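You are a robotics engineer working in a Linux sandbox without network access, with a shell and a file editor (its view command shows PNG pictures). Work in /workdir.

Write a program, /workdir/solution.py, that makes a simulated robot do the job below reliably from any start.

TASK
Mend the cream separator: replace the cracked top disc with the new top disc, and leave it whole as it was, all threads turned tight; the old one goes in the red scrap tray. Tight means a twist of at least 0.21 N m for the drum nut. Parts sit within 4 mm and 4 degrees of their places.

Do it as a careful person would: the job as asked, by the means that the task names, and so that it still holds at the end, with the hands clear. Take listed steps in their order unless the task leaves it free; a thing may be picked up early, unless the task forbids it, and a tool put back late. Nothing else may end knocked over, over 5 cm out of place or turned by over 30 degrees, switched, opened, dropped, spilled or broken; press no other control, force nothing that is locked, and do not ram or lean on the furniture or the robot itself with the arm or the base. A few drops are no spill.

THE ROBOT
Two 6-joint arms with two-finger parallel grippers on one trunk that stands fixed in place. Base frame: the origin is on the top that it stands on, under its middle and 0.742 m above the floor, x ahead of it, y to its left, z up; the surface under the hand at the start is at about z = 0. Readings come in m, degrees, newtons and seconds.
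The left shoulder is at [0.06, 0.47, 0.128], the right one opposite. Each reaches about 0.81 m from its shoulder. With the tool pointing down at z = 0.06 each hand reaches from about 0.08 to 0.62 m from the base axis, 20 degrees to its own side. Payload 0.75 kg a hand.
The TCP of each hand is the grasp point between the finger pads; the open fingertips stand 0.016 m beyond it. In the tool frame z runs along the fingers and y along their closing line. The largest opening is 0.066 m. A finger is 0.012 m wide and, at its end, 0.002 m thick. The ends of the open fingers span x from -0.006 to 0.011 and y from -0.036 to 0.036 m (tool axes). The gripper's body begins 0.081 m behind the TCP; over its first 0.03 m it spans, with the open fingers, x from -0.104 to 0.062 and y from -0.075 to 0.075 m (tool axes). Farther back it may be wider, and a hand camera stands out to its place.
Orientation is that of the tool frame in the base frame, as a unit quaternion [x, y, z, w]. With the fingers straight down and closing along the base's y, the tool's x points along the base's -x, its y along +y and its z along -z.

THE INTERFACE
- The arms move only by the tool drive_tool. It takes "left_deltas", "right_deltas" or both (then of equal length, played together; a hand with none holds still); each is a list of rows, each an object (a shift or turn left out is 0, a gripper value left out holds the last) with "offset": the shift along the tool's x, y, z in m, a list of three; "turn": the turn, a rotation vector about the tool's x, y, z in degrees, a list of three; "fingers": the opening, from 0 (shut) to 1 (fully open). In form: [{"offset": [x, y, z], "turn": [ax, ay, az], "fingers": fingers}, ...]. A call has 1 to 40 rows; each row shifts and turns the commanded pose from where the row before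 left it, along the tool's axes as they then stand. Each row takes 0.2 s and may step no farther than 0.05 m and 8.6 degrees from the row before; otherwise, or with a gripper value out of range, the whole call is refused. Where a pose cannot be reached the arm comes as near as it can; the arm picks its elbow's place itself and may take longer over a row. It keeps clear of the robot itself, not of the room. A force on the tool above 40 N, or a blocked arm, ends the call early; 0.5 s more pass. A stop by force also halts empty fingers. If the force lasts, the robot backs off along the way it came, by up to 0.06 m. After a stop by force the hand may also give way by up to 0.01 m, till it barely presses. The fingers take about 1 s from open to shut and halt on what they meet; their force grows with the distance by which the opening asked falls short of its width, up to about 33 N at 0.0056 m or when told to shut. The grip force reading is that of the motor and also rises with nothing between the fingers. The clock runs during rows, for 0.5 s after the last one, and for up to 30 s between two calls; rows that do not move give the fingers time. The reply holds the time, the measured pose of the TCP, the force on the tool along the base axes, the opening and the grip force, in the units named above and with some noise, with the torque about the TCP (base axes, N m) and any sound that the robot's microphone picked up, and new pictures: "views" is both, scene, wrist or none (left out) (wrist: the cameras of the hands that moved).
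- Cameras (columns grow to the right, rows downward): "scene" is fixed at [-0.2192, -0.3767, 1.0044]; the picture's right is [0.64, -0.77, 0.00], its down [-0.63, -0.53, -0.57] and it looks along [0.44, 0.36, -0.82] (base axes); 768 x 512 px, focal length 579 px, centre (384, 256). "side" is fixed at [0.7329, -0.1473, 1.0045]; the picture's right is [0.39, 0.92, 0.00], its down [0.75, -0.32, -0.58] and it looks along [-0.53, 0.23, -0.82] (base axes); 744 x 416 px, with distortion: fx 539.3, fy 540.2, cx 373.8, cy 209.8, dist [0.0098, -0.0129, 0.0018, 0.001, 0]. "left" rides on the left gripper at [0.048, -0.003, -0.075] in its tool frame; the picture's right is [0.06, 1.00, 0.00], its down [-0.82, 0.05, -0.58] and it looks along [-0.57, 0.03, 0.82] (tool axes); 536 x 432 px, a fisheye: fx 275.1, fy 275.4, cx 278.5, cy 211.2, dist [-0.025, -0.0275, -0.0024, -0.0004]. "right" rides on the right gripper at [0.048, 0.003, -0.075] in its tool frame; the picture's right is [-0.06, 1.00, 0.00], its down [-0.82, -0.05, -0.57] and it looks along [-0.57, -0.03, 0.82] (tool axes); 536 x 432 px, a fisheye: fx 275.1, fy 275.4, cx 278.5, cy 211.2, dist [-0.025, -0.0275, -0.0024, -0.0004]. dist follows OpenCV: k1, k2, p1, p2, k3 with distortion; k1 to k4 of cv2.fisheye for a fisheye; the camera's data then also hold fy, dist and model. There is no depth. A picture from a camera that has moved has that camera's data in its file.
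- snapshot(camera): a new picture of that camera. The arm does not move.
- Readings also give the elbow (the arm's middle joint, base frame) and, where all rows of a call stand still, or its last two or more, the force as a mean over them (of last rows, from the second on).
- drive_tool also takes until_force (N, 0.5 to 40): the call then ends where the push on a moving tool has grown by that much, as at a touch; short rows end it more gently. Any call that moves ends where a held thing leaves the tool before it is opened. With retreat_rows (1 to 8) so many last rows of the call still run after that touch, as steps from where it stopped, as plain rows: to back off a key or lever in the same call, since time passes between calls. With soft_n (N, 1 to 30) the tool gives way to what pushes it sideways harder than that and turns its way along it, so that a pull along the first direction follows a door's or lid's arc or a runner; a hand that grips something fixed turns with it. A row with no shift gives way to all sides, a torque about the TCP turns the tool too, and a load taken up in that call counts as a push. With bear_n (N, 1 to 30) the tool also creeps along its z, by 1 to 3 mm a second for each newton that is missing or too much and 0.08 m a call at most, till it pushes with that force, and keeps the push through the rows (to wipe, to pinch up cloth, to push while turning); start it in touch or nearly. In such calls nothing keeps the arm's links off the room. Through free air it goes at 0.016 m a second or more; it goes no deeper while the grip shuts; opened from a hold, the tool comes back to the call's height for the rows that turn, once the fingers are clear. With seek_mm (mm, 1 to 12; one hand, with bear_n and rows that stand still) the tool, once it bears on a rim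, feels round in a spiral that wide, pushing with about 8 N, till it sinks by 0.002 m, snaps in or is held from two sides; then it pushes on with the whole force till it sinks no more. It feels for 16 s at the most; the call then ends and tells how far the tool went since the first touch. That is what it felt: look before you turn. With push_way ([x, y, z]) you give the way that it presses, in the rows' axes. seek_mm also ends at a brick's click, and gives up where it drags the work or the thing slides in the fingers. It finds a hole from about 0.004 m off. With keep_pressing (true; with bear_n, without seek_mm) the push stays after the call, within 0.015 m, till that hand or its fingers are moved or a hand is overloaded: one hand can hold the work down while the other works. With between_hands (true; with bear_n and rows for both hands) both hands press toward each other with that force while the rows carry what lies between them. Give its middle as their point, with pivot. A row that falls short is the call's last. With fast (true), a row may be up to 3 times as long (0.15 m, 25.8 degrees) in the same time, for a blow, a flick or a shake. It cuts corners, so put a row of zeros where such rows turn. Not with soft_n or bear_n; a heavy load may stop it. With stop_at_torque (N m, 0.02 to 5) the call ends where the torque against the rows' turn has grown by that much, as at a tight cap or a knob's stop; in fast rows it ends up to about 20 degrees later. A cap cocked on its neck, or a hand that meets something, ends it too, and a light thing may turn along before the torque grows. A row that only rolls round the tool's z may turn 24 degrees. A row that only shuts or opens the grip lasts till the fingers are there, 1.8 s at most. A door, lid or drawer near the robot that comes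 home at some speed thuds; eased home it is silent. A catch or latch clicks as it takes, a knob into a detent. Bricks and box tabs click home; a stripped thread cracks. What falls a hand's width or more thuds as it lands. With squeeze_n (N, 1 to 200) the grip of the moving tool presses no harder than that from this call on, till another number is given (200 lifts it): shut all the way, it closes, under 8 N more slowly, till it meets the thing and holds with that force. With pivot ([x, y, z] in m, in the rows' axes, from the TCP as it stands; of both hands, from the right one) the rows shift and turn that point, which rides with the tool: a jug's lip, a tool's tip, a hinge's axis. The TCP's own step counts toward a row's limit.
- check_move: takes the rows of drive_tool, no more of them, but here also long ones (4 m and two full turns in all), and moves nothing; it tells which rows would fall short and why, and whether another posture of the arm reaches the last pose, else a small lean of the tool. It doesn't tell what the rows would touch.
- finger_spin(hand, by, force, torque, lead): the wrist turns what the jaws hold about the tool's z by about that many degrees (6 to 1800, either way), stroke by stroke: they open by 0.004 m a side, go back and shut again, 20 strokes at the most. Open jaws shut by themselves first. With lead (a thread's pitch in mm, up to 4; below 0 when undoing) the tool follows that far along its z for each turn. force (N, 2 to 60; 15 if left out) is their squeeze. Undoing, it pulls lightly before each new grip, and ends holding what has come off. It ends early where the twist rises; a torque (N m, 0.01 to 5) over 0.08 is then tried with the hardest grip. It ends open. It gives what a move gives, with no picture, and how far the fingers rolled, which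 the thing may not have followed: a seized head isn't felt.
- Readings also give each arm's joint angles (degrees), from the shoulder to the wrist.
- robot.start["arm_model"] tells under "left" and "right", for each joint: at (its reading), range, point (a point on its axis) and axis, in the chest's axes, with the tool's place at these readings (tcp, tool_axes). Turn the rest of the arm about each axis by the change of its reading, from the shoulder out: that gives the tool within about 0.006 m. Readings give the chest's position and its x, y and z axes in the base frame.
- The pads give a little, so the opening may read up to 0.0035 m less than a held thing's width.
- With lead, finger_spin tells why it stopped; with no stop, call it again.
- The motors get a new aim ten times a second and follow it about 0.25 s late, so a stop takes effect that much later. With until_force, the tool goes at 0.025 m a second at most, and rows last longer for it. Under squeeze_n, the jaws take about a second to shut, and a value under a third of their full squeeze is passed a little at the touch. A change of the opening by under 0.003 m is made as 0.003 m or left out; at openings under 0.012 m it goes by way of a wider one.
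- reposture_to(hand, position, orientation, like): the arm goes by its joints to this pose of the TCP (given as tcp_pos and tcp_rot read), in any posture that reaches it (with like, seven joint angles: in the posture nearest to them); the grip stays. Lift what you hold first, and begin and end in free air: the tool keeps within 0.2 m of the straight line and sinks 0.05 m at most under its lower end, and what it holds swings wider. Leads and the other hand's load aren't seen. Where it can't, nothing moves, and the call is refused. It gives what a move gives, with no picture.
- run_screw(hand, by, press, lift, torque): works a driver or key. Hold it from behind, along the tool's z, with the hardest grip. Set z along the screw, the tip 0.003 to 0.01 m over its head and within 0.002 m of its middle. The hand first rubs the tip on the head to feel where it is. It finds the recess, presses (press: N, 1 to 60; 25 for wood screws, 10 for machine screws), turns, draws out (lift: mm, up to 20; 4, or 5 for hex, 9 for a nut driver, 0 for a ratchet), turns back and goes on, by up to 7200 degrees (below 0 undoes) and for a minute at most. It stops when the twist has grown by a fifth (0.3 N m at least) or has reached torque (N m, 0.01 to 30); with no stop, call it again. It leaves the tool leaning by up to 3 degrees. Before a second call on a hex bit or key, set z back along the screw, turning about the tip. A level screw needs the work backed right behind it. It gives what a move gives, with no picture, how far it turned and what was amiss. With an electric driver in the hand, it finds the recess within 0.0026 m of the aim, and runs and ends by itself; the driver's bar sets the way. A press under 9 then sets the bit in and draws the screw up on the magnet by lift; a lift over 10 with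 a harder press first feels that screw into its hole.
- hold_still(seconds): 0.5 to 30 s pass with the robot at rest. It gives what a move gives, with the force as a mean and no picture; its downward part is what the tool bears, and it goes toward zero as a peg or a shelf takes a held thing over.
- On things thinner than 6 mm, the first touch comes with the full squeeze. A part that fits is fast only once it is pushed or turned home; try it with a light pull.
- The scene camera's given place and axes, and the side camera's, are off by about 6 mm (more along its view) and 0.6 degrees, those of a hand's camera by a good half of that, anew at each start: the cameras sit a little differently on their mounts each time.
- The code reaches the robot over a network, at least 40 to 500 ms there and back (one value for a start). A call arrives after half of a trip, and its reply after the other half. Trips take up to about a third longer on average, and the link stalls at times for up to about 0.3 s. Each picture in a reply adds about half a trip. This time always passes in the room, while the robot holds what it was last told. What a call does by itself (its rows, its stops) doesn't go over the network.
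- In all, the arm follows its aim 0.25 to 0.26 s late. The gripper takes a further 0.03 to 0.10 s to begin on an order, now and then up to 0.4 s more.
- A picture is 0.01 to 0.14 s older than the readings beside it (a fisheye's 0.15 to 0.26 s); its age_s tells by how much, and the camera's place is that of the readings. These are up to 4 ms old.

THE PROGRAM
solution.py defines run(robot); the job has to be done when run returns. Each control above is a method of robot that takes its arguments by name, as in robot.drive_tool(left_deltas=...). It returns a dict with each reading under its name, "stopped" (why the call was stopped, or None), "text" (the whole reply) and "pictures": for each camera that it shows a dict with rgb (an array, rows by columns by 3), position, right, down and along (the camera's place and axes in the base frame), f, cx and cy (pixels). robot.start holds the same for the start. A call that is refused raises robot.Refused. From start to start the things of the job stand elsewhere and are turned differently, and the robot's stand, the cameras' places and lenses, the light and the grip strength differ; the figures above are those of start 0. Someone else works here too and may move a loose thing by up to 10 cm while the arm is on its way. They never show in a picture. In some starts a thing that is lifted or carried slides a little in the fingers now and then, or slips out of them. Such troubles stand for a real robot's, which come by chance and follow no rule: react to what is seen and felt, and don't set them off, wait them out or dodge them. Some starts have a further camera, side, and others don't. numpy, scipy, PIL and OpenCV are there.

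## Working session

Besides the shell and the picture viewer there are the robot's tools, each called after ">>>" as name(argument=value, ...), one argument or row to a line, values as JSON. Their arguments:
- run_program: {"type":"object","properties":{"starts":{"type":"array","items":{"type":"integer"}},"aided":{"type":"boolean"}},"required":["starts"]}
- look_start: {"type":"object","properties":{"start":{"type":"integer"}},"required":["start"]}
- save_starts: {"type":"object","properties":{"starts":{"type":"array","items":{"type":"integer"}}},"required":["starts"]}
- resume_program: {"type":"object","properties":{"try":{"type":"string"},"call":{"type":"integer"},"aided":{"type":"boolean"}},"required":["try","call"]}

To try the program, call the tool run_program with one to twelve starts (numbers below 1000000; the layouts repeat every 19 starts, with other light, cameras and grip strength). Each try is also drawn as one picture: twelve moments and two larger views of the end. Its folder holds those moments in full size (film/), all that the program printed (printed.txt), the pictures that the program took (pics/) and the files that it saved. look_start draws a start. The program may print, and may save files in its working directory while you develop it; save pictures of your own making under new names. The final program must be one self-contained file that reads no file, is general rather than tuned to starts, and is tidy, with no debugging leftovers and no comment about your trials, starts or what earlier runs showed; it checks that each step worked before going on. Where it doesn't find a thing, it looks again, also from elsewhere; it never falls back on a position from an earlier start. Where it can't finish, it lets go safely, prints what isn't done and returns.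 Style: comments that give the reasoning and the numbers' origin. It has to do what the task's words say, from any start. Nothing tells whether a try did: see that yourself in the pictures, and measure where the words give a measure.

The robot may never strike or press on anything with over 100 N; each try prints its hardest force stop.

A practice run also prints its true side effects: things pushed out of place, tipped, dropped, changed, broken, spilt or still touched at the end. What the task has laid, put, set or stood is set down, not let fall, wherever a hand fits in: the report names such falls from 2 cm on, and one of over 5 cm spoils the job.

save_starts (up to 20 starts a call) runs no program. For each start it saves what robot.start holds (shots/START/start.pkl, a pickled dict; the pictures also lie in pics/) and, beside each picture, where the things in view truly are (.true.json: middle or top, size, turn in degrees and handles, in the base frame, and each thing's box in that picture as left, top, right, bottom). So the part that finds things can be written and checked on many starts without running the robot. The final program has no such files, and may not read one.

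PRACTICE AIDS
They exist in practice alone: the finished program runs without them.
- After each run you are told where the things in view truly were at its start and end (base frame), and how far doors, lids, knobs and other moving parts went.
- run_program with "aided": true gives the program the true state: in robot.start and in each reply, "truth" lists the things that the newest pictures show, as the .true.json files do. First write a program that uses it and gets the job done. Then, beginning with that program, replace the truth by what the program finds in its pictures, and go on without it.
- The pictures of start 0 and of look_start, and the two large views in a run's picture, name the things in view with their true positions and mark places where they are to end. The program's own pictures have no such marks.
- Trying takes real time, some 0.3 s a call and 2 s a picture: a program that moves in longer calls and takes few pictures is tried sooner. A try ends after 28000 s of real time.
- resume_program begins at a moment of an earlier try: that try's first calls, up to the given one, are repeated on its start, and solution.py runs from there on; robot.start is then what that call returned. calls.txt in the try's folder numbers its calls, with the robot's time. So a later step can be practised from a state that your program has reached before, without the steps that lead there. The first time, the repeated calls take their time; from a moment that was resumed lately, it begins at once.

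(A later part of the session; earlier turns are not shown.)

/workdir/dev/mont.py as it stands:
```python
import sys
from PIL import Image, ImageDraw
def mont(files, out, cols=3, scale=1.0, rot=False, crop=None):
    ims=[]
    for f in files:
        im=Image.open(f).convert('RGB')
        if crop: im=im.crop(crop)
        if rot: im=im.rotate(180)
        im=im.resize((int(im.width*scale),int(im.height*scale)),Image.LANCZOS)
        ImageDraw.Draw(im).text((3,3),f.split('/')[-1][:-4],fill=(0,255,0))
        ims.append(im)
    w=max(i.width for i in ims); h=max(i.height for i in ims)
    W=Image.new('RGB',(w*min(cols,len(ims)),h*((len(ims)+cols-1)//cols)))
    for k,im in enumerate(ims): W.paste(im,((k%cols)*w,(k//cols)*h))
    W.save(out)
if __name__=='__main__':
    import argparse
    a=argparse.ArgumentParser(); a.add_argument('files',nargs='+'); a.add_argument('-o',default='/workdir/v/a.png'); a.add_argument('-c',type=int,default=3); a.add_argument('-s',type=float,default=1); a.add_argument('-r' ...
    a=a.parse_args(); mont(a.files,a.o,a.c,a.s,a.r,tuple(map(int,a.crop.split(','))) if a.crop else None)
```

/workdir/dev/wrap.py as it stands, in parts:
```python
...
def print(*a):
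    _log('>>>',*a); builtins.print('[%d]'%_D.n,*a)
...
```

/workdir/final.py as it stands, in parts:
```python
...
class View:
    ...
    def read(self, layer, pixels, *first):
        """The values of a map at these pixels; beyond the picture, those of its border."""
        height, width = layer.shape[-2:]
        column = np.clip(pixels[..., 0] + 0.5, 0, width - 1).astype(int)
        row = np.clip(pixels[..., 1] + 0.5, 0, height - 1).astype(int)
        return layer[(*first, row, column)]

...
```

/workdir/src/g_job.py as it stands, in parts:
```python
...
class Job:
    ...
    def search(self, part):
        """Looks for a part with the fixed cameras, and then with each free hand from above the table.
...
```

View /workdir/runs/029_start500012/film.png

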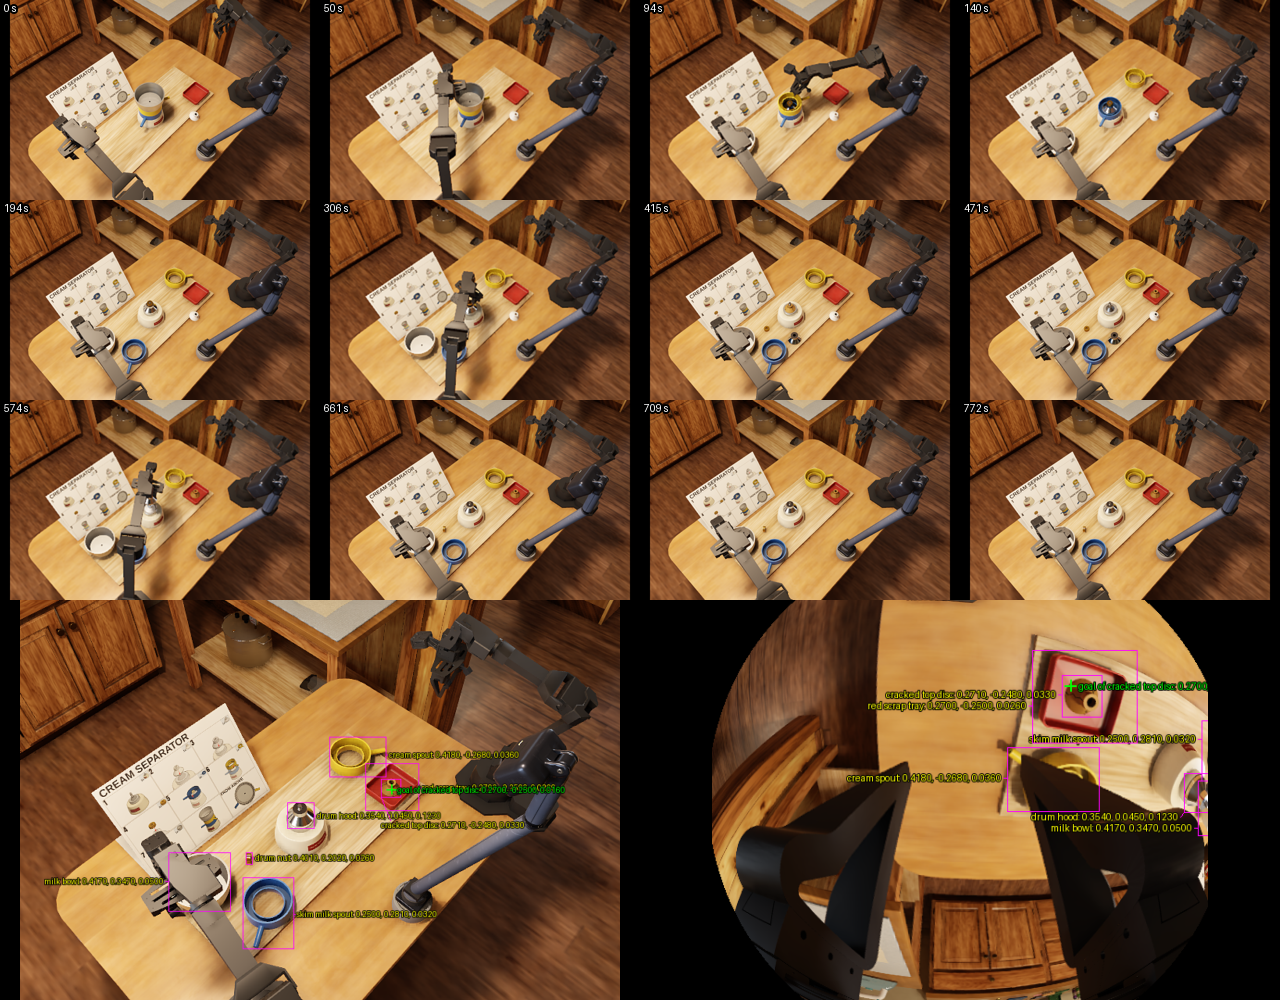

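```bash
cd /workdir; cp -r src src_029; ls runs/029_start500012 runs/029_start500012/pics | head -20; ls runs/029_start500012/pics | tail -70 | grep png | tr '\n' ' '; echo; head -5 runs/029_start500011/calls.txt | cut -c1-250; grep -n -i "force\b\|40 N\|stopped" runs/029_start500011/calls.txt | grep -v until_force | head | cut -c1-250
```

```text
runs/029_start500012:
calls.txt
film
film.png
pics
printed.txt
solution.py

runs/029_start500012/pics:
000_left.json
000_left.png
000_right.json
000_right.png
000_scene.json
000_scene.png
000_side.json
000_side.png
001_left.json
001_left.png
003_left.json
424_side.png 426_scene.png 427_side.png 430_left.png 432_left.png 434_left.png 437_left.png 441_scene.png 442_side.png 443_scene.png 444_side.png 447_left.png 449_left.png 451_left.png 455_scene.png 456_side.png 457_scene.png 458_side.png 461_left.png 463_left.png 467_scene.png 468_side.png 469_scene.png 470_side.png 473_left.png 475_left.png 477_left.png 481_scene.png 482_side.png 483_scene.png 484_side.png 487_left.png 489_left.png 491_left.png 496_left.png 
1 0.1 s snapshot
2 1.9 s drive_tool
3 2.0 s snapshot
4 3.3 s drive_tool
5 3.4 s snapshot
```

```bash
cd /workdir; P=runs/029_start500012/pics; ls $P | grep png | tr '\n' ' ' | tail -c 1100; echo; python dev/mont.py $P/430_left.png $P/432_left.png $P/434_left.png $P/437_left.png $P/463_left.png $P/491_left.png -c 3 -s 1.0; tail -3 runs/029_start500011/calls.txt; awk '{print $4,$5,$6,$7,$8}' runs/029_start500011/calls.txt | sort | uniq -c
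```

```text
 273_scene.png 274_side.png 277_left.png 284_left.png 287_scene.png 288_side.png 291_right.png 294_right.png 297_right.png 300_right.png 303_right.png 306_right.png 307_scene.png 308_side.png 311_right.png 321_right.png 324_scene.png 325_side.png 328_right.png 330_right.png 332_right.png 335_right.png 338_right.png 342_right.png 345_right.png 351_right.png 366_right.png 368_scene.png 369_side.png 372_left.png 374_left.png 376_left.png 379_left.png 382_left.png 385_left.png 388_left.png 393_left.png 401_left.png 403_scene.png 404_side.png 407_left.png 409_left.png 411_left.png 414_left.png 417_left.png 422_left.png 423_scene.png 424_side.png 426_scene.png 427_side.png 430_left.png 432_left.png 434_left.png 437_left.png 441_scene.png 442_side.png 443_scene.png 444_side.png 447_left.png 449_left.png 451_left.png 455_scene.png 456_side.png 457_scene.png 458_side.png 461_left.png 463_left.png 467_scene.png 468_side.png 469_scene.png 470_side.png 473_left.png 475_left.png 477_left.png 481_scene.png 482_side.png 483_scene.png 484_side.png 487_left.png 489_left.png 491_left.png 496_left.png 
650 992.9 s snapshot
651 994.9 s drive_tool
652 995.8 s drive_tool
    454 drive_tool    
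    198 snapshot    
```

View /workdir/v/a.png

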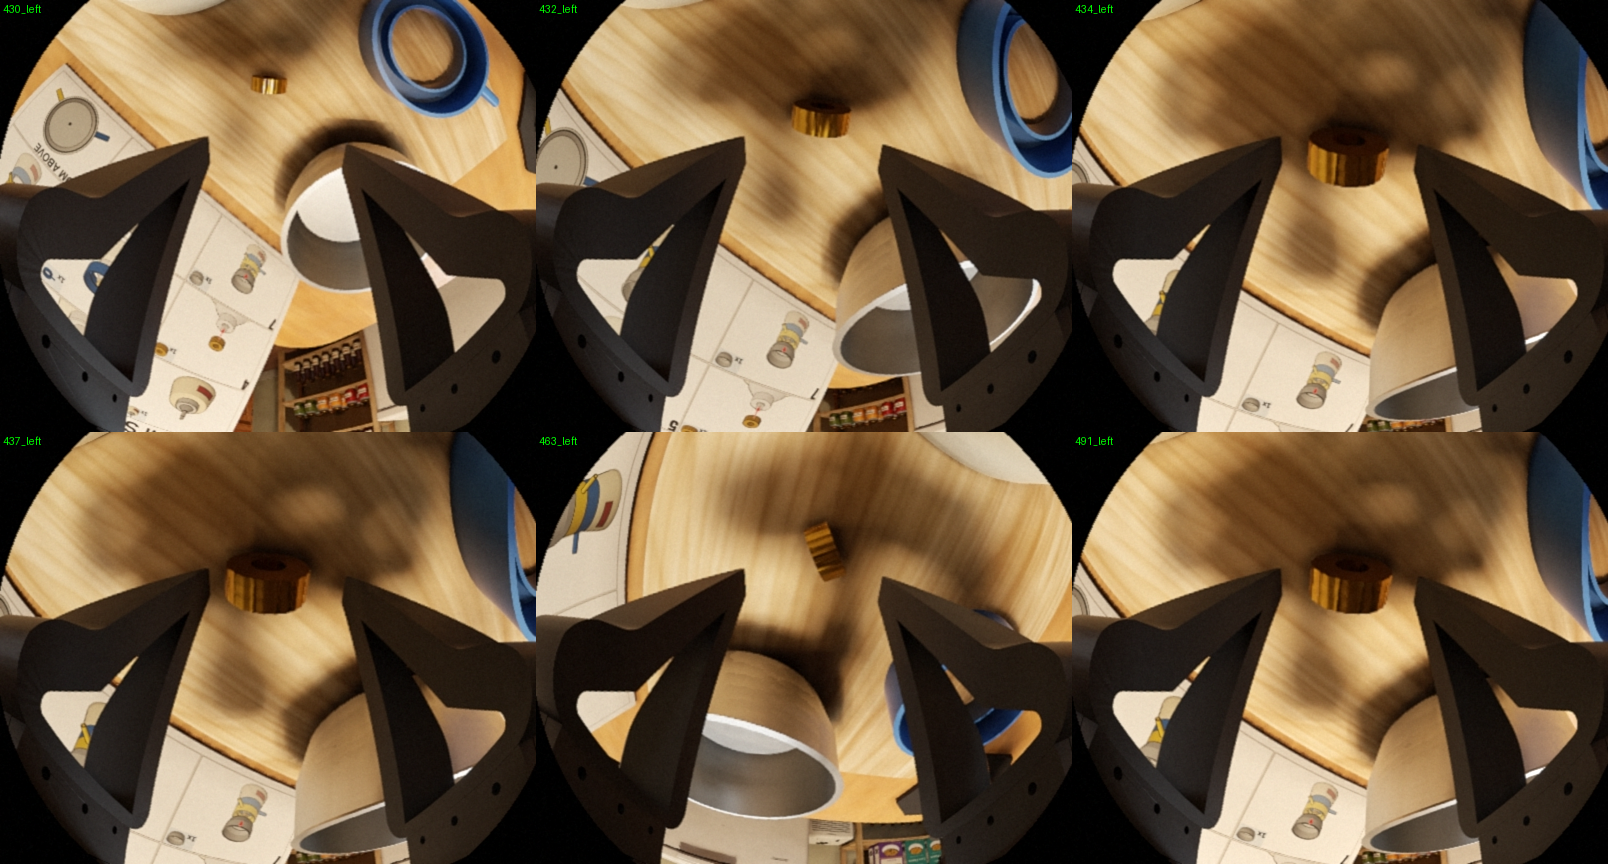

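```bash
cd /workdir; python - <<'E'
import glob,re,collections
c=collections.Counter(); n=0
for f in sorted(glob.glob('runs/*/printed.txt')):
    L=open(f).read().splitlines(); r=int(f[5:8])
    if r<12: continue
    n+=1
    for i,l in enumerate(L):
        m=re.search(r'the ([a-z ]+) has slipped',l)
        if m and not (i and 'DROP' in L[i-1]):
            nxt=L[i+1] if i+1<len(L) else ''
            c[m[1]]+=1; print(f[5:-12],l[:6] if l[0]=='[' else '',m[1],'->',nxt[:80])
print(n,c)
E
grep -l "above 40\|40 N" runs/0[12]*/log.txt | head -20
```

```text
019_start16 [209]  nut -> [219] The blue spout has been moved.
019_start2 [193]  nut -> [213] Looking again, since the grip on the nut reads 0.0 mm.
019_start6 [292]  new disc -> [548] Looking again, since the blue spout has slipped out of the fingers.
019_start6 [548]  blue spout -> [681] The separator is mended.
023_start10101 [611]  blue spout -> [719] The separator is mended.
023_start21212 [227]  hood -> [322] Looking again, since the new disc doesn't show where it was.
023_start21212 [385]  hood -> [444] Looking again, since the nut has slipped out of the fingers.
023_start21212 [444]  nut -> [689] Looking again, since the bowl has slipped out of the fingers.
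023_start21212 [689]  bowl -> [730] The separator is mended.
023_start87878 [518]  blue spout -> [647] The separator is mended.
024_start43434 [365]  nut -> [396] Looking again, since the grip on the nut reads 0.0 mm.
024_start43434 [583]  yellow spout -> [663] The separator is mended.
025_start200001 [198]  nut -> [404] Looking again, since the base doesn't show where it was.
025_start200002 [107]  blue spout -> [148] Looking again, since the blue spout isn't found.
025_start200004 [218]  hood -> [631] The separator is mended.
026_start200001 [217]  nut -> [672] The separator is mended.
027_start400002 [449]  nut -> [688] The separator is mended.
027_start400003 [497]  blue spout -> [520] Looking again, since the blue spout has slipped out of the fingers.
027_start400003 [520]  blue spout -> [589] DROP yellow spout 2 of 7
027_start400005 [1005] bowl -> [1054] The separator is mended.
027_start400007 [418]  nut -> [694] The separator is mended.
027_start400008 [212]  bowl -> [224] Looking again, since the yellow spout doesn't show where it was.
027_start400009 [516]  blue spout -> [528] Looking again, since the blue spout doesn't show where it was.
027_start400012 [344]  hood -> [534] DROP blue spout 7 of 12
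028_start400009 [34] L bowl -> [93] DROP blue spout 5 of 8
028_start400009 [773]  bowl -> [819] The separator is mended.
028_start400014 [394]  nut -> [419] DROP nut 12 of 22
028_start400014 [707]  bowl -> [758] The separator is mended.
028_start400015 [83] L bowl -> [238] DROP nut 2 of 13
029_start500003  hood -> Looking again, since the blue spout has slipped out of the fingers.
029_start500003  blue spout -> The separator is mended.
029_start500008  hood -> The separator is mended.
029_start500012  nut -> Looking again, since the nut doesn't show where it was.
119 Counter({'nut': 10, 'blue spout': 8, 'bowl': 7, 'hood': 6, 'new disc': 1, 'yellow spout': 1})
runs/024_start76767/log.txt
runs/025_start200012/log.txt
```

```bash
cd /workdir; grep -h "^    [0-9]" runs/025_start200012/log.txt | grep -v "until_force\|stop_at_torque" | grep -i "force\|block" | cut -c1-330; cat dev/lg.sh; cat dev/lib.py | head -60; cat dev/lost2.py dev/t16.py dev/t17.py
```

```text
#!/bin/sh
# lg.sh run from to : log lines between two call numbers
awk -v a=$2 -v b=$3 '{ if ($1 ~ /^[0-9]+$/) n=$1; else if ($1=="==") n=$2; if (n>=a && n<=b) print }' /workdir/runs/$1/log.txt | sed -E 's/ T \[[^]]*\]//; s/  +/ /g' | cut -c1-${4:-230}
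"""loads the engine from src and adds dev helpers"""
import glob,os,pickle,json,sys,time
for _f in sorted(glob.glob('/workdir/src/*.py')):
    exec(compile(open(_f).read(),_f,'exec'))
np.set_printoptions(precision=3, suppress=True, linewidth=200)
NAMES={'separator board':'board','separator base':'base','cracked top disc':'old disc','new top disc':'new disc','drum hood':'hood','drum nut':'nut','skim milk spout':'blue spout','cream spout':'yellow spout','milk bowl':'bowl','red scrap tray':'tray'}
def readlog(run):
    out=[]
    with open(run+'/log.pkl','rb') as f:
        while True:
            try: out.append(pickle.load(f))
            except EOFError: break
    return out
def campose(p):
    R=np.array([p['right'],p['down'],p['along']],float).T; u,_,vt=np.linalg.svd(R); return pose(p['position'],u@vt)
def truepose(t):
    n=NAMES[t['name']]; c=np.array(t['centre']); h=t['size'][2]; yaw=t['yaw']*DEG
    if n in('board','base'): yaw+=np.pi/2
    T=pose(c-[0,0,h/2],(0,0,yaw))
    if 'spout' in n: T=T@pose((-0.026,0,0))
    return T
def draw(view,parts,S=1.5,text=''):
    im=cv2.resize(view.rgb,None,fx=S,fy=S,interpolation=cv2.INTER_CUBIC)
    m=cv2.resize(view.open,im.shape[1::-1],interpolation=cv2.INTER_NEAREST); cs,_=cv2.findContours(m,cv2.RETR_LIST,cv2.CHAIN_APPROX_SIMPLE); cv2.drawContours(im,cs,-1,(0,90,255),1)
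    if parts:
        o=Outline(view,parts); px=o.pixels[o.open]
        if len(px):
            off,g=view.snap(px,o.normals[o.open],1.0)
            for (u,v),k in zip(px,g):
                x,y=int(round((u+.5)*S-1)),int(round((v+.5)*S-1)); im[max(y,0):y+2,max(x,0):x+2]=(0,255,0) if k>0.4 else (255,0,255)
    if view.fisheye: im=im[::-1,::-1].copy()
    for k,l in enumerate(text.split('\n')): cv2.putText(im,l,(3,14+14*k),0,0.45,(0,0,0),3); cv2.putText(im,l,(3,14+14*k),0,0.45,(0,255,255),1)
    return im
def sheet(ims,cols=3,out='/workdir/v/a.png'):
    h=max(i.shape[0] for i in ims); w=max(i.shape[1] for i in ims)
    W=np.zeros((h*((len(ims)+cols-1)//cols),w*min(cols,len(ims)),3),np.uint8)
    for k,i in enumerate(ims): W[k//cols*h:k//cols*h+i.shape[0],k%cols*w:k%cols*w+i.shape[1]]=i
    cv2.imwrite(out,W[:,:,::-1])

class Fake:
    def __init__(s,i):
        s.start=pickle.load(open(f'/workdir/shots/{i}/start.pkl','rb')); s.T={}
        for f in glob.glob(f'/workdir/shots/{i}/pics/*.true.json'):
            for t in json.load(open(f))['things']:
                if t['name'] in NAMES: s.T[NAMES[t['name']]]=t
        c=s.T['bowl']['centre']; s.true={n:truepose(t) for n,t in s.T.items()}
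        s.true['base']=pose((c[0],c[1],0.012)); s.true['board']=pose((c[0],c[1],0))
    def snapshot(s,camera): return {'pictures':{camera:s.start['pictures'][camera]}}
"""lost2.py run... : stores the state at every search for a lost part with fixed views or hand views (replays the run's own program)"""
import sys,pickle,os,numpy as np,re
RUN=os.path.abspath(sys.argv[1]); last=int(sys.argv[2])
exec(compile(open(RUN+'/solution.py').read().split('# =================================================================== development wrapper')[0],'solution.py','exec'))
L=[]
with open(RUN+'/log.pkl','rb') as f:
    while True:
        try: L.append(pickle.load(f))
        except EOFError: break
drops={int(x) for x in re.findall(r'\[(\d+)\] DROP',open(RUN+'/printed.txt').read())}
class Done(BaseException): pass
class R:
    start=L[0][2]; n=0; Refused=KeyError
    def nxt(s,kind):
        s.n+=1+(s.n in drops)
        if s.n>=min(len(L),last) or L[s.n][0]!=kind: raise Done
        return L[s.n][2]
    def snapshot(s,camera): return s.nxt('snapshot')
    def drive_tool(s,**k): return s.nxt('drive')
    def __reduce__(s): return (int,())
r=R(); out=[]; orig=Scene.find
def find(self,part,views,*a,**k):
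    if r.n>int(sys.argv[3]):
        truth=[t for k_,a_,rep in L[r.n-2:r.n+40] for t in rep.get('truth',[]) if 'centre' in t]
        out.append((os.path.basename(RUN),r.n,part.name,truth,pickle.dumps((self,views,part))))
    return orig(self,part,views,*a,**k)
Scene.find=find; print_=print; print=lambda *a:None
try: Job(r).work()
except Done: pass
print_(os.path.basename(RUN),r.n,last,[o[1:3] for o in out]); pickle.dump(out,open('/workdir/cases/tilt_%s.pkl'%os.path.basename(RUN),'wb'))
exec(open('/workdir/dev/lib.py').read())
mode=sys.argv[1]
def tint(s,v,p):
    if p.name not in TINTS: return ''
    o=Outline(v,[p.body]); return 'TINT %.2f '%(np.nansum(v.tinted(o.pixels,*TINTS[p.name]))/o.open.sum())
for f in sys.argv[2:]:
    f,*ns=f.split(':')
    for run,n,name,truth,blob in pickle.load(open(f,'rb')):
        if ns and str(n) not in ns: continue
        scene,views,part=pickle.loads(blob)
        for v in views: v.glare=cv2.erode(np.uint8(v.rgb.min(2) > 240), np.ones((5, 5)))
        tr=[x for x in truth if NAMES.get(x['name'])==name]; h=COVER[name][:,2].max()
        if tr:
            x=tr[-1] if len(tr)<3 else tr[2]; c=np.array(x['centre'])
            if 'spout' in name: c=c-0.026*np.array([np.cos(x['yaw']*DEG),np.sin(x['yaw']*DEG),0])
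        else: c=np.array([.273,.110,.067])
        ow=Scene.witness; os_=Fit.search; out=[]; fits=[]
        def srch(self):
            r=os_(self); fits.append('%s%.2f/w%.2f/n%.0f/s%.2f'%('h' if self.view.fisheye else 'f',self.match(),getattr(self,'weakest',0),self.shown.sum(),self.framed)); return r
        def wit(self,part,vs):
            fits.clear(); r=ow(self,part,vs); m=carry(part.pose(),[0,0,h/2])
            if r>0: out.append('   %s %.0f b%.2f %s t%.0f '%('T' if np.linalg.norm(m-c)<0.016 else 'FALSE',r,self.borrowed(vs[0],part),(m/MM).round(0),tilt_of(part.pose())/DEG)+('' if self.plausible(vs[0],part) else 'x ')+tint(self,vs[0],part)+' '.join(fits))
            return r
        Scene.witness=wit; Fit.search=srch; ok=scene.find(part,views,getattr(scene,mode)); Scene.witness=ow; Fit.search=os_
        print(run[9:],n,name,ok and ('good' if np.linalg.norm(carry(part.pose(),[0,0,h/2])-c)<0.016 else 'WRONG'),*out,sep='\n' if 0 else ' ',end='\n',flush=True) if 0 else print(run[9:],n,name,ok and ('good' if np.linalg.norm(carry(part.pose(),[0,0,h/2])-c)<0.016 else 'WRONG'),'\n'+'\n'.join(out),flush=True)
exec(open('/workdir/dev/lib.py').read())
ims=[]
for f in sys.argv[1:]:
    f,*ns=f.split(':')
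    for run,n,name,truth,blob in pickle.load(open(f,'rb')):
        if ns and str(n) not in ns: continue
        scene,views,part=pickle.loads(blob)
        for v in views: v.glare=cv2.erode(np.uint8(v.rgb.min(2) > 240), np.ones((5, 5)))
        ok=scene.find(part,views,scene.lying)
        for v in views:
            try: scene.see_pipes(v)
            except Mishap as m: print(m)
        pl=Planner(scene); t=time.time(); p=pl.plan(part,scene.board)
        print(run,n,name,ok,(part.pose()[:3,3]/MM).round(0),part.pose()[:3,2],'base',(scene.base.pose()[:3,3]/MM).round(0),'%.1fs'%(time.time()-t))
        if p:
            T=part.pose()@p.grip; G=scene.board.pose()@p.goal@p.grip
            print('  cost %.1f'%p.cost,p.arm.side,(T[:3,3]/MM).round(0),'way',T[:3,2],'roll %.0f'%(p.arm.roll(T)/DEG),'->',(G[:3,3]/MM).round(0),G[:3,2],'roll %.0f'%(p.arm.roll(G)/DEG))
        else: print('  no plan')
        ims+=[draw(v,[part] if part.found() else [],1,'%s %d'%(run,n)) for v in views]
sheet(ims,3)
```

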